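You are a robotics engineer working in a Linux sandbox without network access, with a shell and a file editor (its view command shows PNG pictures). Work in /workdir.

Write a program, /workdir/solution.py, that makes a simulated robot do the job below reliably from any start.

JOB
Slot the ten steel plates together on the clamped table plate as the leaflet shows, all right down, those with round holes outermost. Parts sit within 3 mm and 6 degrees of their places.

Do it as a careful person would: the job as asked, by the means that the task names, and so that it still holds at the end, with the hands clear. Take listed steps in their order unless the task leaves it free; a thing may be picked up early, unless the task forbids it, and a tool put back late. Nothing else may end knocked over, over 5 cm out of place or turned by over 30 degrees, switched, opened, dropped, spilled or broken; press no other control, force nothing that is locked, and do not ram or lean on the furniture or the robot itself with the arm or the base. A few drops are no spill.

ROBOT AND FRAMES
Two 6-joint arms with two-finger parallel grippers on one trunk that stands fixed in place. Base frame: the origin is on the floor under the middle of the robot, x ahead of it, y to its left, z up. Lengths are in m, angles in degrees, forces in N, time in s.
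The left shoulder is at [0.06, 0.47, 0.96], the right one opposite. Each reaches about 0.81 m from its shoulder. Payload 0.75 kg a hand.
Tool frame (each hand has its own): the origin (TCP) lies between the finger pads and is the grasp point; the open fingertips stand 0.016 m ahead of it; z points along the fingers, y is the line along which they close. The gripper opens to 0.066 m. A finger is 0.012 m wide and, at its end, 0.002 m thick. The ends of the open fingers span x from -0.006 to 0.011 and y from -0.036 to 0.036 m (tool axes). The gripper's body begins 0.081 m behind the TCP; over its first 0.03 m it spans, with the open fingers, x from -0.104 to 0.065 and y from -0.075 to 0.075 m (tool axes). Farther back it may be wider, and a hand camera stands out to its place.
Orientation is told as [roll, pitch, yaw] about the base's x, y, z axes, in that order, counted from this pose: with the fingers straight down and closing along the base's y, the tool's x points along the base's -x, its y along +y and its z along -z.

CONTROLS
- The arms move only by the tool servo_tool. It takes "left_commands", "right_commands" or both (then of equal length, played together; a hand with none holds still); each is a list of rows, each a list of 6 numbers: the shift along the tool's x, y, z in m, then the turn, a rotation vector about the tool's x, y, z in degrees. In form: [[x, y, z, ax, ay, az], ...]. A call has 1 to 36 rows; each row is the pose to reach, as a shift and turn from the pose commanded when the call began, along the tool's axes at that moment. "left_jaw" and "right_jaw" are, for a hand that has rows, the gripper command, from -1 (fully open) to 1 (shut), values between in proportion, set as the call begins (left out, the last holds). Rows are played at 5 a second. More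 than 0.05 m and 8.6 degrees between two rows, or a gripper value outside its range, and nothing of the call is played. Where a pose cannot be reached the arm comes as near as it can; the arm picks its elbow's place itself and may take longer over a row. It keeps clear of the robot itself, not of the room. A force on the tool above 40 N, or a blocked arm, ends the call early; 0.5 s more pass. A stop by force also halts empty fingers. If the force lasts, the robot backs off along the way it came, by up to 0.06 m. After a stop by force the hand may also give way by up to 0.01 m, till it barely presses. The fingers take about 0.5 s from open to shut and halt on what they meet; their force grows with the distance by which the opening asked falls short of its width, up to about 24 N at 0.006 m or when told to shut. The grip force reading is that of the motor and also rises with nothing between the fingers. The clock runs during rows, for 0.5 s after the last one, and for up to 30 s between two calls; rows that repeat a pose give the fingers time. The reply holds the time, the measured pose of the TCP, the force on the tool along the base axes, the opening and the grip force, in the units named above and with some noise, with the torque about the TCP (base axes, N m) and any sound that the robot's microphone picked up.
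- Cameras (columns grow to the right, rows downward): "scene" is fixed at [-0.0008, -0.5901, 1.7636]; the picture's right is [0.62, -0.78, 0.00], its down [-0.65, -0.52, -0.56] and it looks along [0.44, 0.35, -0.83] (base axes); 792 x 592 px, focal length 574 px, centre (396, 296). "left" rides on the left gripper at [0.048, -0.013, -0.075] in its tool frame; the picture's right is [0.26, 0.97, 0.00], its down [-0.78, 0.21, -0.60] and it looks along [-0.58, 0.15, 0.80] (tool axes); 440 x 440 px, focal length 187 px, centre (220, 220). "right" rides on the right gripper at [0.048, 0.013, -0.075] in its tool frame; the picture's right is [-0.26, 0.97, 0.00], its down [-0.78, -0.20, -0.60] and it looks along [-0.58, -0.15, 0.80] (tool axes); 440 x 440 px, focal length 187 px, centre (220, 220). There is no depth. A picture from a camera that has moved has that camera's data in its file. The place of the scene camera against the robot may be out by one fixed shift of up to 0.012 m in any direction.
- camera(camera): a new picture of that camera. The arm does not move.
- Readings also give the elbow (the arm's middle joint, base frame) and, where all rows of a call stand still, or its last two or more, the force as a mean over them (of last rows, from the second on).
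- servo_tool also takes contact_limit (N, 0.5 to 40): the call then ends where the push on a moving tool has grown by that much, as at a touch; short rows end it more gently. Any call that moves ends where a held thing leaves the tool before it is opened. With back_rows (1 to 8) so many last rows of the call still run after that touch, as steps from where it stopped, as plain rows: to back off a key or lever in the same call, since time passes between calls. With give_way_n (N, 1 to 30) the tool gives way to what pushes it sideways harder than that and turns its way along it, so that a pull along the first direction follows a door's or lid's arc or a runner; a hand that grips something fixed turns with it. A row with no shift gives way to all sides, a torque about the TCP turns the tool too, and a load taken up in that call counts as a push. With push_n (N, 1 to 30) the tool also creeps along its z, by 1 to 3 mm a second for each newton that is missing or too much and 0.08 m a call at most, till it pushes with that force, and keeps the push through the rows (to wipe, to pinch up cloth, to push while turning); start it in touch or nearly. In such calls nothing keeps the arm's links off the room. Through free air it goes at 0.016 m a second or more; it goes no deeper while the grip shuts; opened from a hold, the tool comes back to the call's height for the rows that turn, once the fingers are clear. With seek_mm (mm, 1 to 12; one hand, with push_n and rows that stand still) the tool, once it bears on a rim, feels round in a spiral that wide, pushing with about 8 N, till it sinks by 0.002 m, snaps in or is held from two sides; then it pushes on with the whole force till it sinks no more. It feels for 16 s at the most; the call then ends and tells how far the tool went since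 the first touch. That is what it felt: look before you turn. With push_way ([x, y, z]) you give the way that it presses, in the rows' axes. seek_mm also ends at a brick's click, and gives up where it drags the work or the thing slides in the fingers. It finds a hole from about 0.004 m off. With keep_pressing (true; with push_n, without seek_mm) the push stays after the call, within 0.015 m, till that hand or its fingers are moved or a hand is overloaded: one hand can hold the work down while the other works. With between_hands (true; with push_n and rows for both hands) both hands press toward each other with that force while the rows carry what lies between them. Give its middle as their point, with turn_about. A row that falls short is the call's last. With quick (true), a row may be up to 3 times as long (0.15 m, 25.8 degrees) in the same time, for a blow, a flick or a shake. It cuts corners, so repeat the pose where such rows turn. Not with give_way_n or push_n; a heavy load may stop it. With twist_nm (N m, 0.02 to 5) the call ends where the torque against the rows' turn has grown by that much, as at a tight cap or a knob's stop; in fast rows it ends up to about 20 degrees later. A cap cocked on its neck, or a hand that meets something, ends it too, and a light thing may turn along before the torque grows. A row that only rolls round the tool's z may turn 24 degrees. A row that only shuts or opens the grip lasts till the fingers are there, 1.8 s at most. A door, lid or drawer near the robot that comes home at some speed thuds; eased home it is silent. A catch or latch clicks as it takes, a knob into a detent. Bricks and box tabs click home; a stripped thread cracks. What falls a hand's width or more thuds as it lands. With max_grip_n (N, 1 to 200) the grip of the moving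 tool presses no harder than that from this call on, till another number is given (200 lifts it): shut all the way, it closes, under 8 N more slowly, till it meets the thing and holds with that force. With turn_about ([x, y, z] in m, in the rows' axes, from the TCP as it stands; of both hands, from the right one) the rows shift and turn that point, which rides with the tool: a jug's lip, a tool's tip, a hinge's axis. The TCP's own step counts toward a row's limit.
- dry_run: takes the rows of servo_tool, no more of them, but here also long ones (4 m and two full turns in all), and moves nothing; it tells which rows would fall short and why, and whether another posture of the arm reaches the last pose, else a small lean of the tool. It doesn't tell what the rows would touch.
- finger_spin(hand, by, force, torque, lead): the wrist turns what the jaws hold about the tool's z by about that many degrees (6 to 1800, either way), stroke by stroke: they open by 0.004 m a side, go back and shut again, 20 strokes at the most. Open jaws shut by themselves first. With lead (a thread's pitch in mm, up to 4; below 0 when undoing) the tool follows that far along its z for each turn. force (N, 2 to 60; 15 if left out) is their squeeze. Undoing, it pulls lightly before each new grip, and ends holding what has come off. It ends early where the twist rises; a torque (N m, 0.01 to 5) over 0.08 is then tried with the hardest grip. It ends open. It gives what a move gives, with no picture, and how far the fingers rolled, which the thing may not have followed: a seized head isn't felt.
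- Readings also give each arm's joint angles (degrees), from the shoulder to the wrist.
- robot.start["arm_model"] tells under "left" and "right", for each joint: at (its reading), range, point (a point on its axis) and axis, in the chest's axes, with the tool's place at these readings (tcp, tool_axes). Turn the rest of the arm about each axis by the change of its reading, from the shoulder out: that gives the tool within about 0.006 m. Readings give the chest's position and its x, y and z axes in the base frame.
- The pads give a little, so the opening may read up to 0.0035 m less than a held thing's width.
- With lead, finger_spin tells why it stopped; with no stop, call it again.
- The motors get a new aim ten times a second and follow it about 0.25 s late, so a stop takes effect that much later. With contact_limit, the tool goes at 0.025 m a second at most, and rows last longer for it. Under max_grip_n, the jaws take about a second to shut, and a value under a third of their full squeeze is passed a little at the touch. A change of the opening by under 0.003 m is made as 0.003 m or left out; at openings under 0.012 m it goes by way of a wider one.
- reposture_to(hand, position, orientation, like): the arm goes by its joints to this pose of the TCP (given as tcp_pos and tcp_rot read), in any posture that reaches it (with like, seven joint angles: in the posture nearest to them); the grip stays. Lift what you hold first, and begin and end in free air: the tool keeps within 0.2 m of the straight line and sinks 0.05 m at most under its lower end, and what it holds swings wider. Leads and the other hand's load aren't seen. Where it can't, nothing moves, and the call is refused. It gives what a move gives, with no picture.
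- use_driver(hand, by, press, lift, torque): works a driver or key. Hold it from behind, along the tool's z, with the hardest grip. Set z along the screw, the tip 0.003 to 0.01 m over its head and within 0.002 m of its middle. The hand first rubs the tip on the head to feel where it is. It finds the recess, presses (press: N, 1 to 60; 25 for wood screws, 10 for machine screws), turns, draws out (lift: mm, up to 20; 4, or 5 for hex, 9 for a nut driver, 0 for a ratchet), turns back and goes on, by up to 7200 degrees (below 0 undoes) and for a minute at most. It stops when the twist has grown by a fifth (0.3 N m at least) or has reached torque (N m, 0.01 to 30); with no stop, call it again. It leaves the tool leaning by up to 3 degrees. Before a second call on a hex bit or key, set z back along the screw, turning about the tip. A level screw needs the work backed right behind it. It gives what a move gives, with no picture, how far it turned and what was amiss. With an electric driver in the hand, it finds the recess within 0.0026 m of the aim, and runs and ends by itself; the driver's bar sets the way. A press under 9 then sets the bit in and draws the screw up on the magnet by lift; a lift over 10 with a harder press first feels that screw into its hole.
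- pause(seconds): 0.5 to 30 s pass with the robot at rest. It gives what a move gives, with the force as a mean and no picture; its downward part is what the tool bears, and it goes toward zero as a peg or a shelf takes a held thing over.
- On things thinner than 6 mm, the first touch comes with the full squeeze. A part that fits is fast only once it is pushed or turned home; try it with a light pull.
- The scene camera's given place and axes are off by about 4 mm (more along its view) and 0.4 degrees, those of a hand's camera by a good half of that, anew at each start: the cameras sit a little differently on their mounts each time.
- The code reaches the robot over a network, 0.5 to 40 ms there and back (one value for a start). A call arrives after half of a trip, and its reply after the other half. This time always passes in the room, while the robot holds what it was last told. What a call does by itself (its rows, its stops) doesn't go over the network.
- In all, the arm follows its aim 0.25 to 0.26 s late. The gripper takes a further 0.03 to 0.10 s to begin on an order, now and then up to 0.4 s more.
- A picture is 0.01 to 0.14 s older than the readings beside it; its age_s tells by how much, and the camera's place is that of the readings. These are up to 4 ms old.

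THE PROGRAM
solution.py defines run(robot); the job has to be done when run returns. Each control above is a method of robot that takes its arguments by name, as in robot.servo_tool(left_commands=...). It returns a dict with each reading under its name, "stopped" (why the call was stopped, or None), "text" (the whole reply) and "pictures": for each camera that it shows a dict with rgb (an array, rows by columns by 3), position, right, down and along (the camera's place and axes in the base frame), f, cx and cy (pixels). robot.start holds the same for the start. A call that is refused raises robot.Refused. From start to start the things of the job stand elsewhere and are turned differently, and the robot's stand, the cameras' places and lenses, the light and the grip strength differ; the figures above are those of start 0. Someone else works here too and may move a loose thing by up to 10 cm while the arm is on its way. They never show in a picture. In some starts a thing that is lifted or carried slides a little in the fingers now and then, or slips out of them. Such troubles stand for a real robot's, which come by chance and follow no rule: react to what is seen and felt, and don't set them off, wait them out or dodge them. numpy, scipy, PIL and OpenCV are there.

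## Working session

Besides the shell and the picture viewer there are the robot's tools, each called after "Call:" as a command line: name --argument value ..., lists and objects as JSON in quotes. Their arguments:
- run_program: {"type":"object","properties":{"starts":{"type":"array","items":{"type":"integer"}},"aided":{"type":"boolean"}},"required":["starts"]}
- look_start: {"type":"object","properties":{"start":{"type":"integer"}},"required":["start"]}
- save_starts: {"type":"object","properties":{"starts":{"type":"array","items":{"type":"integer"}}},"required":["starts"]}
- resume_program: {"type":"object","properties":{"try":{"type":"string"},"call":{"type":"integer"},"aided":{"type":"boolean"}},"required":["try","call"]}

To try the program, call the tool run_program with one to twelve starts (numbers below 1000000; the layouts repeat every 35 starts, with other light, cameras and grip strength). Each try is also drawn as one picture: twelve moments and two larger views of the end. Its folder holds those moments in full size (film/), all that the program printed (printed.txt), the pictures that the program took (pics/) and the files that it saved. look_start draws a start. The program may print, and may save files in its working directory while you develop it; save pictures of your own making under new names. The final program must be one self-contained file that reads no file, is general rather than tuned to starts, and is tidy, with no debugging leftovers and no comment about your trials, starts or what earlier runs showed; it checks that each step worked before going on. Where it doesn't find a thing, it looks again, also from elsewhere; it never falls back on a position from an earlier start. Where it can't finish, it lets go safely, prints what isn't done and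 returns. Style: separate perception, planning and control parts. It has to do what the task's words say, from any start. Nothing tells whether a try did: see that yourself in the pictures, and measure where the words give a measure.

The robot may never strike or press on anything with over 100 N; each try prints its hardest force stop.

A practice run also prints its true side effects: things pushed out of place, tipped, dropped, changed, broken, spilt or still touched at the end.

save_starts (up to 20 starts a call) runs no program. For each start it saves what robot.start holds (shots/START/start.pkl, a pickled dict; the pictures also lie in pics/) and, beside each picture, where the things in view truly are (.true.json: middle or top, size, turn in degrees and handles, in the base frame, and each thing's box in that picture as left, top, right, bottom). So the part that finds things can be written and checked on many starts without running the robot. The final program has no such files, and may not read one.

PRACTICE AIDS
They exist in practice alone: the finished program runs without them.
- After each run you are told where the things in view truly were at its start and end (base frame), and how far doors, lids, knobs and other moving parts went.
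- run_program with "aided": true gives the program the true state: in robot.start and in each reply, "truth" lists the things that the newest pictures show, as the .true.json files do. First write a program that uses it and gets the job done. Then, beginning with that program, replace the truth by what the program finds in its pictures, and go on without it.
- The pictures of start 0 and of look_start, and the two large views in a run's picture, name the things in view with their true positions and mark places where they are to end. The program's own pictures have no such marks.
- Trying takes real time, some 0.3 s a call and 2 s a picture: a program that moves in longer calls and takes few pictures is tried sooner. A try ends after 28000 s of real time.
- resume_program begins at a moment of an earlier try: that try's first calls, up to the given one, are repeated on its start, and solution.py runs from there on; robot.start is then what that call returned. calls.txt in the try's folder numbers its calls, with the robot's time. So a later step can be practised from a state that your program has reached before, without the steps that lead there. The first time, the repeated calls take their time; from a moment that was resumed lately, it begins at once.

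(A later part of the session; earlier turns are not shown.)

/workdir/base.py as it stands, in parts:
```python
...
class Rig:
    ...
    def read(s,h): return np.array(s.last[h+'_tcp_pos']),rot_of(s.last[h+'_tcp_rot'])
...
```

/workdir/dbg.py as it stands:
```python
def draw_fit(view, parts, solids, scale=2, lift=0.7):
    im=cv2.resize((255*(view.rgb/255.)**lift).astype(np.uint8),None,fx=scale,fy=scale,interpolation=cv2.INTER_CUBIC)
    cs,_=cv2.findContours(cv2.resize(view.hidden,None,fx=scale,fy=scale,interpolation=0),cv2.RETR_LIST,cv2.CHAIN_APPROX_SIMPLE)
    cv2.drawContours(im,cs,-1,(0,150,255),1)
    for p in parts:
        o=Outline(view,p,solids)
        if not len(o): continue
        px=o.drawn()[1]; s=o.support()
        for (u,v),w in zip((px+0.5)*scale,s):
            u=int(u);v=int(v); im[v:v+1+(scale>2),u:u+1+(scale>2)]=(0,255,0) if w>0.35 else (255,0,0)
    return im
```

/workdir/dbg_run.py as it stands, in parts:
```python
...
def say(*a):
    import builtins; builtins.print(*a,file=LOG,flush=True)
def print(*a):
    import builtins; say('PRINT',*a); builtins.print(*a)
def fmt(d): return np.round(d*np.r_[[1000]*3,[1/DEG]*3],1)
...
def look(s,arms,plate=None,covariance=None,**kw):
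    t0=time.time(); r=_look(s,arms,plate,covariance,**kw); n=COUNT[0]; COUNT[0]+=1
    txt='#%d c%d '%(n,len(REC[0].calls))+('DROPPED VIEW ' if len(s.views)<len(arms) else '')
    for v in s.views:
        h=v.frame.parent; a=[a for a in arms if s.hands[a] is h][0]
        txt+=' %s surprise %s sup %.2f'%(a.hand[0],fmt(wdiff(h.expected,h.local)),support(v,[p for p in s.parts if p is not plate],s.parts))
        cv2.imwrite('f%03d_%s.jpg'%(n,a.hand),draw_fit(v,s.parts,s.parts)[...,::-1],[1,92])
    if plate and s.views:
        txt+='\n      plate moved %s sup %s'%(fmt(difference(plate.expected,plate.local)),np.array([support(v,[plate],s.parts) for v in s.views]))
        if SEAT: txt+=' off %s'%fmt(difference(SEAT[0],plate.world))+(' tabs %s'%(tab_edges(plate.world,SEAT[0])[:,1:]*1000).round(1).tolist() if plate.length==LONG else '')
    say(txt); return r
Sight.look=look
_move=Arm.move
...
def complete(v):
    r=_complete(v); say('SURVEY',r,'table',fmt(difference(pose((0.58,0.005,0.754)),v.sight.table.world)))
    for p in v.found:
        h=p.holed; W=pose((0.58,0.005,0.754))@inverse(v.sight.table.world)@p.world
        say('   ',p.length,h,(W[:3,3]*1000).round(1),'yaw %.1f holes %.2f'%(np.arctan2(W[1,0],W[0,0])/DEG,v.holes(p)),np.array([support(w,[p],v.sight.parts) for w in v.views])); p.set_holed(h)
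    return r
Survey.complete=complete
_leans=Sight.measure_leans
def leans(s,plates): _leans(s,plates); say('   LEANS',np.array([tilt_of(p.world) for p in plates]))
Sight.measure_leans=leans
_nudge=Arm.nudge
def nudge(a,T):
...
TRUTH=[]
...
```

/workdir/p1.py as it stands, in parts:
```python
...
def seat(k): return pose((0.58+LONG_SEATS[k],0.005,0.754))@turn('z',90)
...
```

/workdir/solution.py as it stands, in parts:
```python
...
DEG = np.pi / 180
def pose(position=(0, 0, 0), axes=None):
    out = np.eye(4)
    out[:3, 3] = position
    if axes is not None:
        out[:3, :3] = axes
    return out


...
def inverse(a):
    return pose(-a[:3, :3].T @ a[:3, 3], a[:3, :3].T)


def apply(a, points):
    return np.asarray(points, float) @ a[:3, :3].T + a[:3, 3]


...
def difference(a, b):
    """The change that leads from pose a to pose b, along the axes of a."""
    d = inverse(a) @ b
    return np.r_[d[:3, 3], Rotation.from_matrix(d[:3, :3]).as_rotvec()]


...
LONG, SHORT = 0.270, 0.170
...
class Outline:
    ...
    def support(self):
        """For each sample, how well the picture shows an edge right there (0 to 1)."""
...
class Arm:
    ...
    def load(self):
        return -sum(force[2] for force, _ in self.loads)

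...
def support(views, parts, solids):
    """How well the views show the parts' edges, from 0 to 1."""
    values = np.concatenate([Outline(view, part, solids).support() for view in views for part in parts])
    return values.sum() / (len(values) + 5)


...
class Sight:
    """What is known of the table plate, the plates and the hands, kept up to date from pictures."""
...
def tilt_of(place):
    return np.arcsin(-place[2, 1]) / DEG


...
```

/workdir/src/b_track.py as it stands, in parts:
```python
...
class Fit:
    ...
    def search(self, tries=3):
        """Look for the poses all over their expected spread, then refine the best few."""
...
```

```bash
cd /workdir && python3 - <<'E'
def sub(f,a,b):
    s=open(f).read(); assert s.count(a)==1,(f,a,s.count(a)); open(f,'w').write(s.replace(a,b))
s=open('dbg_run.py').read()
s=s.replace('support(v,[p for','support([v],[p for').replace('support(v,[plate]','support([v],[plate]').replace('support(w,[p]','support([w],[p]')
open('dbg_run.py','w').write(s)
sub('dbg_run.py','''_leans=Sight.measure_leans
def leans(s,plates): _leans(s,plates); say('   LEANS',np.array([tilt_of(p.world) for p in plates]))
Sight.measure_leans=leans
''','''_examine=Sight.examine
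def examine(s,p):
    _examine(s,p); d=difference(p.seat,p.local)
    if np.abs(d).max()>1e-6: say('   FAULT',p.seat[:3,3],fmt(d))
Sight.examine=examine
''')
sub('dbg_run.py',"    say(txt); return r\n","""        try:
            W=pose((0.58,0.005,0.754))@inverse(s.table.world)@plate.world; c=apply(W,(0,0,0.022 if plate.length==LONG else 0.025))
            t=min([t for t in TRUTH if 'centre' in t and ('long' if plate.length==LONG else 'short') in t['name']],key=lambda t:np.linalg.norm(c-t['centre']))
            txt+=' ERR %s yaw %.1f tilt %.1f/%s'%(((c-t['centre'])*1000).round(1),(np.arctan2(W[1,0],W[0,0])/DEG-t['yaw']+90)%180-90,np.arccos(W[2,2])/DEG,t['tilt'])
        except Exception: pass
    say(txt); return r
""")
E
cat > mk.sh <<'E'
#!/bin/bash
if [ "$1" = final ]; then cat src/[a-g]_*.py > solution.py; else cat src/[a-g]_*.py dbg.py dbg_run.py "$@" > solution.py; fi
python3 -m pyflakes solution.py 2>/dev/null | head
python3 -c "import runpy; runpy.run_path('solution.py')['run']; print('imports')"
E
./mk.sh; grep -n "support(" dbg*.py | cut -c1-150
cat > t15.py <<'E'
# replay a recorded run through the current program, for as long as the kinds of call agree (smoke test)
import sys,pickle,cv2,os,runpy,numpy as np
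d=os.path.abspath(sys.argv[1]); limit=int(sys.argv[2])
class R:
    class Refused(Exception): pass
    def __init__(s): s.start,s.calls=pickle.load(open(d+'/replay.pkl','rb')); s.k=0
    def __getattr__(s,name):
        def f(**kw):
            if s.k>=limit: raise SystemExit('limit')
            while name=='camera' and s.calls[s.k][0]!='camera': s.k+=1
            n,_,r=s.calls[s.k]
            if n=='camera' and name!='camera': return s.last
            s.k+=1; r=dict(r)
            if n=='camera': r['pictures']={k:dict(p,rgb=cv2.imdecode(p['rgb'],1)) for k,p in r['pictures'].items()}
            else: s.last=r
            return r
        return f
os.makedirs('/tmp/sm',exist_ok=True); os.chdir('/tmp/sm'); runpy.run_path('/workdir/solution.py')['run'](R())
E
OMP_NUM_THREADS=1 timeout 500 python3 t15.py runs/022_start9 135; tail -n +21 /tmp/sm/log.txt | grep -v "go \|nudge" | cut -c1-190 | tail -32
```

```text
imports
dbg.py:8:        px=o.drawn()[1]; s=o.support()
dbg_run.py:18:        txt+=' %s surprise %s sup %.2f'%(a.hand[0],fmt(wdiff(h.expected,h.local)),support([v],[p for p in s.parts if p is not plate],s.p
dbg_run.py:21:        txt+='\n      plate moved %s sup %s'%(fmt(difference(plate.expected,plate.local)),np.array([support([v],[plate],s.parts) for v i
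dbg_run.py:55:        say('   ',p.length,h,(W[:3,3]*1000).round(1),'yaw %.1f holes %.2f'%(np.arctan2(W[1,0],W[0,0])/DEG,v.holes(p)),np.array([support(
> creep c76
> drag_in c79
> creep c79
#19 c82  l surprise [ -0.8   1.3 -10.8   0.4  -1.    0.1] sup 0.62 r surprise [ 0.2  0.2  0.3 -0.   0.1 -0. ] sup 0.61
      plate moved [ 0.3 -0.4 -0.3 -0.4  0.2  0.4] sup [0.63 0.65] off [  0.7   1.    2.5 -16.6  -0.2   0.2] tabs [[1.1, -4.0], [1.4, -3.7]]
> stand_up c83
#20 c91  l surprise [ 1.8 -0.7  4.9 -0.3  0.6  0.2] sup 0.67 r surprise [-0.1  0.1  0.1 -0.  -0.  -0. ] sup 0.62
      plate moved [ 0.3  0.5  0.1  0.2 -0.1  0.1] sup [0.72 0.67] off [ 0.3  0.5  0.1  0.2 -0.1  0.1] tabs [[2.4, -6.0], [2.6, -5.9]]
> withdraw c91
> straighten c92
#21 c94  l surprise [ 0.  -0.3  1.3 -0.2  0.2  0. ] sup 0.66 r surprise [ 0.1  0.2  0.1 -0.   0.  -0. ] sup 0.63
=== plate [0.6  0.31 0.75] to [0.65 0.01 0.75] call 96
> reach_for c96
#22 c98  l surprise [-0.2 -0.2  0.4 -0.1 -0.3  0. ] sup 0.68
      plate moved [-0.2  0.1  0.3 -0.3  0.   0. ] sup [0.6] off [305.   49.5  -5.5  -0.5   0.    0.1] tabs [[51.4, -11.5], [51.6, -11.5]]
#23 c100  l surprise [-0.  -0.2 -0.2 -0.1 -0.2  0.1] sup 0.67
      plate moved [-0.1 -0.   0.  -0.1  0.1 -0. ] sup [0.63] off [304.9  49.5  -5.4  -0.6   0.1   0.1] tabs [[51.3, -11.3], [51.5, -11.6]]
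> close_on c101
> carry c102
#24 c108  l surprise [ 1.  -0.4 -2.8  0.1  0.3 -0.2] sup 0.61 r surprise [ 0.5  0.4 -0.7 -0.5  0.4 -0. ] sup 0.60
      plate moved [ 3.  -0.2 -1.8 -0.1 -2.9  0.1] sup [0.58 0.53] off [ 72.3  -2.4  79.8 -17.6  -3.1   0.7] tabs [[-3.3, 70.9], [-1.3, 76.0]]
> set_down c108
#25 c111  l surprise [ 0.2 -0.6 -0.7 -0.1 -0.1 -0. ] sup 0.64 r surprise [ 0.8  0.5 -0.4  0.  -0.1  0.1] sup 0.60
      plate moved [ 0.5 -0.1  0.6 -0.1 -0.3  0.2] sup [0.63 0.7 ] off [ 69.6  -5.8  24.8 -19.2  -0.3   0.2] tabs [[-6.1, 18.2], [-5.6, 18.8]]
> creep c112
> shift_grip c118
#26 c120  l surprise [ 0.7 -1.1  0.3 -0.2  0.2 -0.1] sup 0.64 r surprise [ 0.   0.  -0.1 -0.   0.  -0. ] sup 0.59
      plate moved [ 0.2 -0.3 -0.9 -0.5 -0.5  0.1] sup [0.63 0.63] off [ 69.9   0.1   6.1 -19.6  -0.3   0.1] tabs [[-0.2, -0.5], [0.1, -0.0]]
#27 c124  l surprise [ 0.8  0.5 -0.9 -0.2 -0.   0.2] sup 0.58 r surprise [ 0.   0.1 -0.  -0.  -0.  -0. ] sup 0.59
      plate moved [-0.   0.5 -0.6  3.5 -0.1  0.3] sup [0.63 0.6 ] off [70.  -0.7  5.6 -5.5 -0.1  0.4] tabs [[0.3, -0.6], [1.1, -0.5]]
#28 c127  l surprise [-0.6 -0.5  0.3 -0.   0.2  0.1] sup 0.53 r surprise [ 0. -0.  0.  0.  0.  0.] sup 0.59
      plate moved [ 1.2 -0.2 -0.2 -3.9 -0.1 -0.7] sup [0.66 0.56] off [ 71.1  -0.5   6.1 -12.9  -0.2  -0.2] tabs [[0.3, -0.4], [-0.1, -0.0]]limit
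```

Call:
run_program --starts '[4,10,11,19,9,13]' --aided true

```text
start 4: the program ran to its end; ended at 976 s after 377 calls; force stops 0; side effects: none; picture: runs/024_start4/film.png
truly, at the start (base frame, m): long holed plate middle [0.606, 0.31, 0.77], turned -90.0 degrees; long plain rib middle [0.502, 0.31, 0.77], turned -90.0 degrees; long plain rib middle [0.658, 0.31, 0.77], turned -90.0 degrees; long holed plate middle [0.554, 0.31, 0.77], turned -90.0 degrees; short holed plate middle [0.58, -0.277, 0.773], turned 0.0 degrees; short plain rib middle [0.58, -0.185, 0.773], turned 0.0 degrees; short plain rib middle [0.58, -0.231, 0.773], turned 0.0 degrees; short plain rib middle [0.58, -0.323, 0.773], turned 0.0 degrees; short plain rib middle [0.58, -0.415, 0.773], turned 0.0 degrees; short holed plate middle [0.58, -0.369, 0.773], turned 0.0 degrees
truly, at the end (base frame, m): long holed plate middle [0.658, 0.005, 0.776], turned -90.0 degrees; long plain rib middle [0.555, 0.006, 0.776], turned -90.0 degrees; long plain rib middle [0.602, 0.006, 0.776], turned -90.0 degrees; long holed plate middle [0.635, 0.193, 0.772], turned -94.0 degrees; short holed plate middle [0.58, -0.277, 0.773], turned 0.0 degrees; short plain rib middle [0.58, -0.185, 0.773], turned 0.0 degrees; short plain rib middle [0.58, -0.231, 0.773], turned 0.0 degrees; short plain rib middle [0.58, -0.323, 0.773], turned 0.0 degrees; short plain rib middle [0.58, -0.415, 0.773], turned 0.0 degrees; short holed plate middle [0.58, -0.369, 0.773], turned 0.0 degrees
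Looking again, since the plate is not seen in the left hand
Looking again, since the left hand did not get hold of the plate
Once more, since the plate is not seen in the left hand
Once more, since the plate is not seen in the left hand
Giving up, since the plate is not seen in the left hand
Not done: 8 plates are not slotted in, and 0 are not right down.

start 10: the program ran to its end; ended at 905 s after 520 calls; force stops 0; side effects: none; picture: runs/024_start10/film.png
truly, at the start (base frame, m): long holed plate middle [0.606, 0.31, 0.77], turned -90.0 degrees; long plain rib middle [0.502, 0.31, 0.77], turned -90.0 degrees; long plain rib middle [0.658, 0.31, 0.77], turned -90.0 degrees; long holed plate middle [0.554, 0.31, 0.77], turned -90.0 degrees; short holed plate middle [0.58, -0.277, 0.773], turned 0.0 degrees; short plain rib middle [0.58, -0.185, 0.773], turned 0.0 degrees; short plain rib middle [0.58, -0.231, 0.773], turned 0.0 degrees; short plain rib middle [0.58, -0.323, 0.773], turned 0.0 degrees; short plain rib middle [0.58, -0.415, 0.773], turned 0.0 degrees; short holed plate middle [0.58, -0.369, 0.773], turned 0.0 degrees; green tray middle [0.6, -0.625, 0.757], turned -90.0 degrees
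truly, at the end (base frame, m): long holed plate middle [0.655, 0.005, 0.776], turned -90.0 degrees; long plain rib middle [0.555, 0.005, 0.776], turned -90.0 degrees; long plain rib middle [0.605, 0.005, 0.776], turned -90.0 degrees; long holed plate middle [0.505, 0.005, 0.776], turned -90.0 degrees; short holed plate middle [0.58, 0.13, 0.779], turned 0.0 degrees; short plain rib middle [0.58, -0.02, 0.779], turned 0.0 degrees; short plain rib middle [0.58, 0.03, 0.779], turned 0.0 degrees; short plain rib middle [0.58, 0.08, 0.779], turned 0.0 degrees; short plain rib middle [0.58, -0.07, 0.779], turned 0.0 degrees; short holed plate middle [0.58, -0.12, 0.779], turned 0.0 degrees
All ten plates are slotted in and right down.

start 11: the program ran to its end; ended at 949 s after 547 calls; force stops 0; side effects: none; picture: runs/024_start11/film.png
truly, at the start (base frame, m): long holed plate middle [0.606, 0.31, 0.77], turned -90.0 degrees; long plain rib middle [0.502, 0.31, 0.77], turned -90.0 degrees; long plain rib middle [0.658, 0.31, 0.77], turned -90.0 degrees; long holed plate middle [0.554, 0.31, 0.77], turned -90.0 degrees; short holed plate middle [0.58, -0.277, 0.773], turned 0.0 degrees; short plain rib middle [0.58, -0.185, 0.773], turned 0.0 degrees; short plain rib middle [0.58, -0.231, 0.773], turned 0.0 degrees; short plain rib middle [0.58, -0.323, 0.773], turned 0.0 degrees; short plain rib middle [0.58, -0.415, 0.773], turned 0.0 degrees; short holed plate middle [0.58, -0.369, 0.773], turned 0.0 degrees
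truly, at the end (base frame, m): long holed plate middle [0.655, 0.005, 0.776], turned -90.0 degrees; long plain rib middle [0.555, 0.005, 0.776], turned -90.0 degrees; long plain rib middle [0.605, 0.005, 0.776], turned -90.0 degrees; long holed plate middle [0.505, 0.005, 0.776], turned -90.0 degrees; short holed plate middle [0.58, 0.13, 0.779], turned 0.0 degrees; short plain rib middle [0.58, -0.02, 0.779], turned 0.0 degrees; short plain rib middle [0.58, 0.03, 0.779], turned 0.0 degrees; short plain rib middle [0.58, 0.08, 0.779], turned 0.0 degrees; short plain rib middle [0.58, -0.07, 0.779], turned 0.0 degrees; short holed plate middle [0.58, -0.12, 0.779], turned 0.0 degrees
All ten plates are slotted in and right down.

start 19: the program ran to its end; ended at 1060 s after 619 calls; force stops 0; side effects: none; picture: runs/024_start19/film.png
truly, at the start (base frame, m): long holed plate middle [0.606, 0.31, 0.77], turned -90.0 degrees; long plain rib middle [0.502, 0.31, 0.77], turned -90.0 degrees; long plain rib middle [0.658, 0.31, 0.77], turned -90.0 degrees; long holed plate middle [0.554, 0.31, 0.77], turned -90.0 degrees; short holed plate middle [0.58, -0.277, 0.773], turned 0.0 degrees; short plain rib middle [0.58, -0.185, 0.773], turned 0.0 degrees; short plain rib middle [0.58, -0.231, 0.773], turned 0.0 degrees; short plain rib middle [0.58, -0.323, 0.773], turned 0.0 degrees; short plain rib middle [0.58, -0.415, 0.773], turned 0.0 degrees; short holed plate middle [0.58, -0.369, 0.773], turned 0.0 degrees
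truly, at the end (base frame, m): long holed plate middle [0.655, 0.005, 0.776], turned -90.0 degrees; long plain rib middle [0.555, 0.005, 0.776], turned -90.0 degrees; long plain rib middle [0.605, 0.005, 0.776], turned -90.0 degrees; long holed plate middle [0.505, 0.005, 0.776], turned -90.0 degrees; short holed plate middle [0.581, 0.13, 0.779], turned 0.0 degrees; short plain rib middle [0.58, -0.02, 0.779], turned 0.0 degrees; short plain rib middle [0.58, 0.03, 0.779], turned 0.0 degrees; short plain rib middle [0.581, 0.08, 0.779], turned 0.0 degrees; short plain rib middle [0.58, -0.07, 0.779], turned 0.0 degrees; short holed plate middle [0.58, -0.12, 0.779], turned 0.0 degrees; red tray middle [0.48, 0.67, 0.752], turned -90.0 degrees
Looking again, since the right arm was stopped: stopped in row 7 (right hand): the held thing left the tool; the commanded pose is now the measured one
All ten plates are slotted in and right down.

start 9: the program ran to its end; ended at 965 s after 567 calls; force stops 0; side effects: none; picture: runs/024_start9/film.png
truly, at the start (base frame, m): long holed plate middle [0.606, 0.31, 0.77], turned -90.0 degrees; long plain rib middle [0.502, 0.31, 0.77], turned -90.0 degrees; long plain rib middle [0.658, 0.31, 0.77], turned -90.0 degrees; long holed plate middle [0.554, 0.31, 0.77], turned -90.0 degrees; short holed plate middle [0.58, -0.277, 0.773], turned 0.0 degrees; short plain rib middle [0.58, -0.185, 0.773], turned 0.0 degrees; short plain rib middle [0.58, -0.231, 0.773], turned 0.0 degrees; short plain rib middle [0.58, -0.323, 0.773], turned 0.0 degrees; short plain rib middle [0.58, -0.415, 0.773], turned 0.0 degrees; short holed plate middle [0.58, -0.369, 0.773], turned 0.0 degrees; green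 tray middle [0.6, -0.625, 0.757], turned -90.0 degrees
truly, at the end (base frame, m): long holed plate middle [0.655, 0.005, 0.776], turned -90.0 degrees; long plain rib middle [0.555, 0.005, 0.776], turned -90.0 degrees; long plain rib middle [0.605, 0.005, 0.776], turned -90.0 degrees; long holed plate middle [0.505, 0.005, 0.776], turned -90.0 degrees; short holed plate middle [0.58, 0.13, 0.779], turned 0.0 degrees; short plain rib middle [0.58, -0.02, 0.779], turned 0.0 degrees; short plain rib middle [0.58, 0.03, 0.779], turned 0.0 degrees; short plain rib middle [0.58, 0.08, 0.779], turned 0.0 degrees; short plain rib middle [0.58, -0.07, 0.779], turned 0.0 degrees; short holed plate middle [0.58, -0.12, 0.779], turned 0.0 degrees; green tray middle [0.6, -0.625, 0.757], turned -90.0 degrees
All ten plates are slotted in and right down.

start 13: the program ran to its end; ended at 1049 s after 600 calls; force stops 0; side effects: none; picture: runs/024_start13/film.png
truly, at the start (base frame, m): long holed plate middle [0.606, 0.31, 0.77], turned -90.0 degrees; long plain rib middle [0.502, 0.31, 0.77], turned -90.0 degrees; long plain rib middle [0.658, 0.31, 0.77], turned -90.0 degrees; long holed plate middle [0.554, 0.31, 0.77], turned -90.0 degrees; short holed plate middle [0.58, -0.277, 0.773], turned 0.0 degrees; short plain rib middle [0.58, -0.185, 0.773], turned 0.0 degrees; short plain rib middle [0.58, -0.231, 0.773], turned 0.0 degrees; short plain rib middle [0.58, -0.323, 0.773], turned 0.0 degrees; short plain rib middle [0.58, -0.415, 0.773], turned 0.0 degrees; short holed plate middle [0.58, -0.369, 0.773], turned 0.0 degrees
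truly, at the end (base frame, m): long holed plate middle [0.655, 0.005, 0.776], turned -90.0 degrees; long plain rib middle [0.555, 0.005, 0.776], turned -90.0 degrees; long plain rib middle [0.605, 0.005, 0.776], turned -90.0 degrees; long holed plate middle [0.505, 0.005, 0.776], turned -90.0 degrees; short holed plate middle [0.579, 0.13, 0.779], turned 0.0 degrees; short plain rib middle [0.58, -0.02, 0.779], turned 0.0 degrees; short plain rib middle [0.58, 0.03, 0.779], turned 0.0 degrees; short plain rib middle [0.58, 0.08, 0.779], turned 0.0 degrees; short plain rib middle [0.58, -0.07, 0.779], turned 0.0 degrees; short holed plate middle [0.58, -0.12, 0.779], turned 0.0 degrees
Looking again, since the right arm was stopped: stopped in row 7 (right hand): the held thing left the tool; the commanded pose is now the measured one
All ten plates are slotted in and right down.
```

```bash
cd /workdir; cp -r src src_v24; grep -n "===\|PRINT\|STOPPED\|SURVEY\|FAULT" runs/024_start4/log.txt | cut -c1-200; awk '/=== plate/{c++} c==3' runs/024_start4/log.txt | grep -v nudge | sed -n 10,75p | cut -c1-210
```

```text
10:SURVEY True table [ 4.4  3.9 -9.7  0.   0.  -0. ]
21:=== plate [0.66 0.31 0.74] to [0.61 0.01 0.74] call 23
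78:=== plate [0.51 0.31 0.74] to [0.56 0.01 0.74] call 71
135:=== plate [0.61 0.31 0.74] to [0.66 0.01 0.74] call 117
187:PRINT Looking again, since the plate is not seen in the left hand
236:SURVEY True table [ 4.4  3.9 -9.7  0.   0.  -0. ]
245:=== plate [0.61 0.31 0.74] to [0.66 0.01 0.74] call 210
331:PRINT Looking again, since the left hand did not get hold of the plate
344:SURVEY False table [ 4.4  3.9 -9.7  0.   0.  -0. ]
358:SURVEY False table [ 4.4  3.9 -9.7  0.   0.  -0. ]
374:SURVEY False table [ 4.4  3.9 -9.7  0.   0.  -0. ]
382:=== plate [0.56 0.31 0.74] to [0.66 0.01 0.74] call 338
404:PRINT Once more, since the plate is not seen in the left hand
411:PRINT Once more, since the plate is not seen in the left hand
418:PRINT Giving up, since the plate is not seen in the left hand
431:PRINT Not done: 8 plates are not slotted in, and 0 are not right down.
> close_on c122
> carry c123
   go l [ 0.8 -0.5 -1.6  0.4  0.5 -0.5] q [ 5. 51. 60. 29. 71. 83.] F [4.2, -1.1, -10.4] w 0.0038
   go l [-0.2  0.4 -0.5 -0.   0.1 -0.1] q [ 5. 46. 59. 28. 76. 87.] F [2.5, -0.1, -9.9] w 0.0038
   go l [ 2.5 -1.2  3.5 -0.4 -0.5  0.3] q [ 29.  58.  36.  19.  55. 105.] F [-19.5, 12.1, -4.1] w 0.0038
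#27 c129  l surprise [ 2.7  0.5 -0.8  0.3  0.5 -0.1] sup 0.56 r surprise [-0.4  0.2 -2.3  0.3  0.5  0.8] sup 0.56
      plate moved [ 0.4  0.  -0.   0.1  0.6 -0.3] sup [0.58 0.57] off [ 69.7  -5.3  87.7 -20.9   0.5  -0.2] tabs [[-5.3, 81.8], [-5.9, 80.9]] ERR [ 1.5 -0.  -0.8] yaw -0.3 tilt 20.9/21
> set_down c129
   go l [ 1.2 -1.1  3.3 -0.3 -0.2 -0. ] q [ 28.  67.  30.  20.  57. 105.] F [-21.0, 10.4, -2.7] w 0.0038
#28 c132  l surprise [ 0.1 -1.   0.4  0.  -0.1  0. ] sup 0.55 r surprise [ 0.8  0.8  0.3  0.2 -0.2  0.1] sup 0.58
      plate moved [ 0.5  0.1  0.8 -0.2 -0.1 -0.1] sup [0.69 0.66] off [ 68.2  -1.6  27.  -17.1   0.2   0.3] tabs [[-1.7, 20.9], [-1.2, 20.5]] ERR [0.1 0.3 0. ] yaw 0.3 tilt 17.1/17
   go l [ 1.1 -1.   2.4 -0.6 -0.3  0.2] q [ 28.  67.  33.  21.  54. 103.] F [5.8, -3.0, -1.8] w 0.0038
> creep c133
   go l [ 0.8  2.   0.3  0.5 -0.1  0.3] q [ 28.  67.  34.  21.  53. 103.] F [-5.1, 3.7, 1.1] w 0.0038
> shift_grip c142
#29 c144  l surprise [-0.2 -0.4  0.8 -0.1 -0.5  0. ] sup 0.56 r surprise [ 0.   0.1 -0.  -0.  -0.  -0. ] sup 0.56
      plate moved [-0.2  0.3 -0.7 -0.2 -0.2 -0.1] sup [0.62 0.52] off [ 71.9  -0.9   6.6 -18.3  -0.6   0.3] tabs [[-1.2, -0.2], [-0.5, 0.8]] ERR [-0.1 -0.4  0.5] yaw 0.4 tilt 18.3/18
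> let_go c144
   go l [-0.5 -0.   2.1  0.1  0.2 -0.1] q [ 28.  67.  35.  19.  49. 113.] F [2.5, -1.5, 1.1] w 0.0128
#30 c148  l surprise [-0.3  0.2 -0.3  0.1 -0.1  0.1] sup 0.54 r surprise [ 0.   0.1 -0.  -0.  -0.  -0. ] sup 0.57
      plate moved [-0.5  0.  -0.3 -1.4 -0.1  0. ] sup [0.59 0.59] off [ 71.4  -1.9   5.9 -10.4  -0.1   0.4] tabs [[-1.4, -0.4], [-0.6, -0.2]] ERR [-0.1 -0.6 -0.4] yaw -0.6 tilt 10.4/10
   go l [ 0.3 -2.2  3.2  0.1 -0.1 -0.4] q [ 24.  67.  34.  23.  57. 110.] F [-9.0, 4.0, -2.5] w 0.0128
#31 c153  l surprise [ 0.2 -0.4  0.7 -0.   0.   0.1] sup 0.52 r surprise [-0.  -0.   0.1  0.  -0.   0. ] sup 0.57
      plate moved [ 3.5 -1.2 -0.5  0.1  0.3 -1.6] sup [0.54 0.56] off [74.9 -3.3  5.9 -8.9  0.1 -1.2] tabs [[-1.2, -0.3], [-3.3, -0.4]] ERR [-0.1 -1.  -0.4] yaw -0.2 tilt 8.9/8
   go l [ 0.9 -1.2  2.8  0.1 -0.3 -0.2] q [ 20.  67.  34.  26.  62. 105.] F [-9.2, 2.1, -2.7] w 0.0128
#32 c156  l surprise [ 0.5 -0.2 -0.4 -0.2  0.4 -0.2] sup 0.57 r surprise [ 0.   0.1 -0.  -0.  -0.  -0. ] sup 0.58
      plate moved [ 2.2 -0.7 -0.6 -0.9  0.2 -1.4] sup [0.63 0.56] off [77.1 -4.1  5.7 -9.9  0.2 -2.5] tabs [[-0.9, -0.6], [-5.4, -0.5]] ERR [ 0.3 -0.8 -0.6] yaw -0.5 tilt 9.9/9
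   go l [-0.2 -0.3 -0.5 -0.1  0.   0. ] q [19. 66. 35. 26. 63. 93.] F [-6.1, 1.1, -2.8] w 0.013
> close_on c157
#33 c160  l surprise [ 0.7  1.   2.1  0.1 -0.1  0.4] sup 0.42 r surprise [ 0.2  0.1 -0.3 -0.1  0.  -0.1] sup 0.39
      plate moved [ 2.1 -0.8  4.1 -0.1  1.8  0.3] sup [0.33 0.29] off [ 80.1  -9.8  13.4 -13.1   2.   -1.9] tabs [[-7.4, 8.6], [-11.1, 5.6]] ERR [-3.2 -0.   3.8] yaw 0.9 tilt 13.3/22
#34 c162  l surprise [ 0.6  0.5  1.8  0.1 -0.1  0.2] sup 0.42 r surprise [ 0.3  0.3 -0.3 -0.  -0.  -0. ] sup 0.39
      plate moved [ 1.9 -0.8  3.2 -0.3  3.   0.3] sup [0.33 0.28] off [ 79.8 -10.   12.8 -13.4   3.2  -2.1] tabs [[-7.4, 9.0], [-11.6, 3.9]] ERR [-3.   0.1  3.1] yaw 0.6 tilt 13.8/22
PRINT Looking again, since the plate is not seen in the left hand
> retreat c162
   go r [ 0.3  0.7  3.4  0.1 -0.4  0.1] q [ 47.  50.  52. -36.  48.  52.] F [8.2, 7.4, -3.1] w 0.0659
> put_back c164
> carry c164
   go l [ 0.4 -1.4 -4.1 -0.2  0.4 -0.5] q [19. 66. 28. 26. 69. 96.] F [8.3, -3.8, -8.6] w 0.0035
   go l [-0.3 -1.2 -4.7 -0.1  0.5 -0.1] q [ 19.  67.  22.  25.  75. 100.] F [0.3, 0.4, -8.8] w 0.0035
   go l [ 1.6 -1.9  5.1 -0.5 -0.7  0.1] q [ 8. 67. 21. 28. 93. 99.] F [7.8, -1.4, -5.6] w 0.0035
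   go l [ 1.5 -5.9  6.3 -0.4 -0.4 -0.2] q [ -3.  67.  21.  28. 106.  95.] F [-6.0, -3.6, -2.7] w 0.0042
   go l [ 0.6 -0.5  4.4 -0.4 -0.2 -0.2] q [-3. 51. 63. 29. 73. 75.] F [15.9, 0.7, -4.3] w 0.0035
#35 c170  l surprise [ 0.3  0.5  0.8 -0.1 -1.3  0.5] sup 0.63
      plate moved [ 3.9  0.9 -4.3  1.2 -1.1 -0.3] sup [0.52] off [308.2  47.9  15.3  -1.2  -0.6   0.1] tabs [[49.6, 8.8], [49.9, 9.8]] ERR [-0.4 -3.  14.3] yaw 0.1 tilt 1.3/4
> align c170
   go l [ 0.3 -0.   1.9 -0.4 -0.1  0.1] q [-3. 51. 63. 30. 72. 74.] F [4.9, 1.7, 0.6] w 0.0035
   go l [ 0.5 -0.4  1.7 -0.3 -0.2  0. ] q [-3. 51. 63. 30. 72. 74.] F [3.3, 0.0, 0.3] w 0.0035
   go l [ 1.2 -0.4  8.4 -0.2 -0.4 -0.1] q [-3. 52. 63. 30. 71. 73.] F [-3.1, 2.5, 10.1] w 0.0035
   go l [-1.8 -1.  -2.9 -0.   0.2 -0.2] q [-3. 51. 64. 30. 72. 74.] F [7.5, 1.7, -7.9] w 0.0035
#36 c175  l surprise [ 0.2 -0.  -0.1  0.  -0.1  0.1] sup 0.62
      plate moved [ 3.7 -1.7 -0.5 -1.  -0.2  0.2] sup [0.56] off [307.5  49.1  10.1  -2.9  -0.2   0.6] tabs [[50.2, 3.9], [51.3, 4.2]] ERR [-0.2  0.4 12.1] yaw 0.6 tilt 2.9/3
> align c175
   go l [ 1.7 -0.3  3.4 -0.2 -0.3  0. ] q [-3. 52. 59. 29. 76. 76.] F [-15.5, -0.2, -1.1] w 0.0035
   go l [ 1.4 -0.3  1.9 -0.2 -0.2  0. ] q [-3. 52. 59. 29. 76. 76.] F [-4.8, 0.7, 2.0] w 0.0035
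   go l [ 1.3 -0.4  1.7 -0.1 -0.2  0. ] q [-3. 52. 59. 29. 76. 76.] F [13.0, 1.0, -6.5] w 0.0035
   go l [ 1.3 -0.4  1.7 -0.1 -0.2  0. ] q [-3. 52. 59. 29. 76. 76.] F [12.9, 0.6, -5.6] w 0.0035
   go l [ 1.3 -0.4  1.7 -0.1 -0.1  0.1] q [-3. 52. 59. 29. 76. 77.] F [13.1, 0.4, -6.3] w 0.0035
   go l [ 2.4 -0.4  7.9 -0.5 -0.2  0.4] q [-3. 53. 60. 30. 74. 76.] F [6.9, 2.1, 12.4] w 0.0035
   go l [-0.4 -0.6 -2.7  0.3 -0.1  0. ] q [-3. 52. 60. 29. 75. 76.] F [7.9, -0.5, -9.1] w 0.0035
#37 c183  l surprise [-0.6 -0.4  0.  -0.2 -0.1 -0.1] sup 0.60
      plate moved [ 1.9 -3.  -0.9 -1.9 -0.5  0.5] sup [0.58] off [305.8  49.6   9.7  -2.   -0.6   0.4] tabs [[51.0, 3.2], [51.7, 4.2]] ERR [-0.3  2.6 11.7] yaw 0.4 tilt 2.1/3
> align c183
   go l [ 1.3 -0.5  2.2 -0.2 -0.   0.3] q [-3. 53. 58. 29. 77. 77.] F [-15.8, -1.8, 0.5] w 0.0035
   go l [ 1.5 -0.4  1.7 -0.5 -0.2  0.5] q [-3. 53. 58. 30. 77. 77.] F [9.7, 2.0, 5.7] w 0.0035
   go l [ 0.4 -0.2  1.6 -0.6  0.   0.2] q [-3. 53. 58. 30. 77. 77.] F [11.6, 2.8, 6.2] w 0.0035
```

```bash
cd /workdir && cat > an11.py <<'E'
import re,glob,sys,numpy as np
np.set_printoptions(suppress=True,linewidth=200,precision=1)
for d in sorted(glob.glob(sys.argv[1])):
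    L=open(d+'/log.txt').read().split('\n'); E=[]; step=''; out=[]
    for k,l in enumerate(L):
        if l.startswith('>') and l.split()[1] not in('creep','align'): step=l.split()[1]
        m=re.search(r'ERR \[(.*?)\] yaw (\S+) tilt (\S+)/(\S+)',l)
        if m:
            e=np.array(m[1].split(),float); E.append(e)
            if np.abs(e).max()>2.2 or abs(float(m[3])-float(m[4]))>2.5: out.append('%s %s %s tilt %s/%s'%(L[k-1].split()[0],step,e,m[3],m[4]))
    t=open(d+'/log.txt').read()
    print(d,'n',len(E),'rms',np.sqrt((np.array(E)**2).mean(0)) if E else '','faults',t.count('FAULT'),'push',t.count('> push_down'),'dropped',t.count('DROPPED'),'surveys',t.count('SURVEY'),re.findall('real time \d+',t))
    for o in out[:int(sys.argv[2])]: print('    ',o)
E
python3 an11.py 'runs/024_*' 12
```

```text
runs/024_start10 n 99 rms [0.5 0.4 0.7] faults 0 push 0 dropped 0 surveys 1 ['real time 1209']
     #43 reach_for [-0.1 -0.9  2.6] tilt 0.3/0
runs/024_start11 n 101 rms [0.4 0.4 0.6] faults 0 push 0 dropped 0 surveys 1 ['real time 1245']
runs/024_start13 n 108 rms [0.5 0.4 0.9] faults 0 push 0 dropped 0 surveys 2 ['real time 1397']
     #27 let_go [ 0.9 -0.3 -0.5] tilt 8.8/6
     #28 let_go [ 2.5 -0.2 -0.3] tilt 4.6/0
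     #42 reach_for [-1.  -0.2  3.7] tilt 0.0/0
     #43 reach_for [-0.6 -0.2  4.4] tilt 0.1/0
     #50 reach_for [-0.7 -0.2  2.5] tilt 0.3/0
     #51 reach_for [-0.8 -0.5  3. ] tilt 0.2/0
     #60 reach_for [-0.3 -0.4  2.3] tilt 0.3/0
runs/024_start19 n 121 rms [0.7 0.5 1.1] faults 0 push 0 dropped 0 surveys 2 ['real time 1455']
     #43 reach_for [-1.2  0.4  3.5] tilt 0.4/0
     #44 reach_for [-1.2  0.2  4.1] tilt 0.4/0
     #51 reach_for [-1.  -0.2  2.4] tilt 0.1/0
     #52 reach_for [-0.7 -0.2  2.7] tilt 0.1/0
     #96 reach_for [-1.3  0.2  2.8] tilt 0.1/0
     #97 reach_for [-1.1  0.2  3.2] tilt 0.1/0
     #138 pass_level [-0.6  0.1  2.3] tilt 1.7/0
runs/024_start4 n 50 rms [1.2 1.4 3.4] faults 0 push 0 dropped 1 surveys 5 ['real time 1398']
     #33 close_on [-3.2 -0.   3.8] tilt 13.3/22
     #34 close_on [-3.   0.1  3.1] tilt 13.8/22
     #35 carry [-0.4 -3.  14.3] tilt 1.3/4
     #36 carry [-0.2  0.4 12.1] tilt 2.9/3
     #37 carry [-0.3  2.6 11.7] tilt 2.1/3
     #51 let_go [ 3.4 -0.7 -0.3] tilt 5.8/0
     #52 let_go [ 2.3 -1.9  2. ] tilt 1.0/8
     #82 set_down [-0.1 -2.9  1.9] tilt 18.6/19
     #83 set_down [-0.5 -3.4  3.6] tilt 18.3/19
     #85 set_down [ 0.1 -4.2  3.4] tilt 18.7/20
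     #87 set_down [ 0.2 -4.3  3.4] tilt 18.2/20
runs/024_start9 n 104 rms [0.5 0.4 0.8] faults 0 push 0 dropped 0 surveys 1 ['real time 1279']
     #43 reach_for [-0.6 -0.2  2.7] tilt 0.2/0
     #44 reach_for [-0.5 -0.3  3.3] tilt 0.2/0
     #93 reach_for [-0.6 -0.   2.5] tilt 0.0/0/workdir/an11.py:12: SyntaxWarning: invalid escape sequence '\d'
  print(d,'n',len(E),'rms',np.sqrt((np.array(E)**2).mean(0)) if E else '','faults',t.count('FAULT'),'push',t.count('> push_down'),'dropped',t.count('DROPPED'),'surveys',t.count('SURVEY'),re.findall('real time \d+',t))
```

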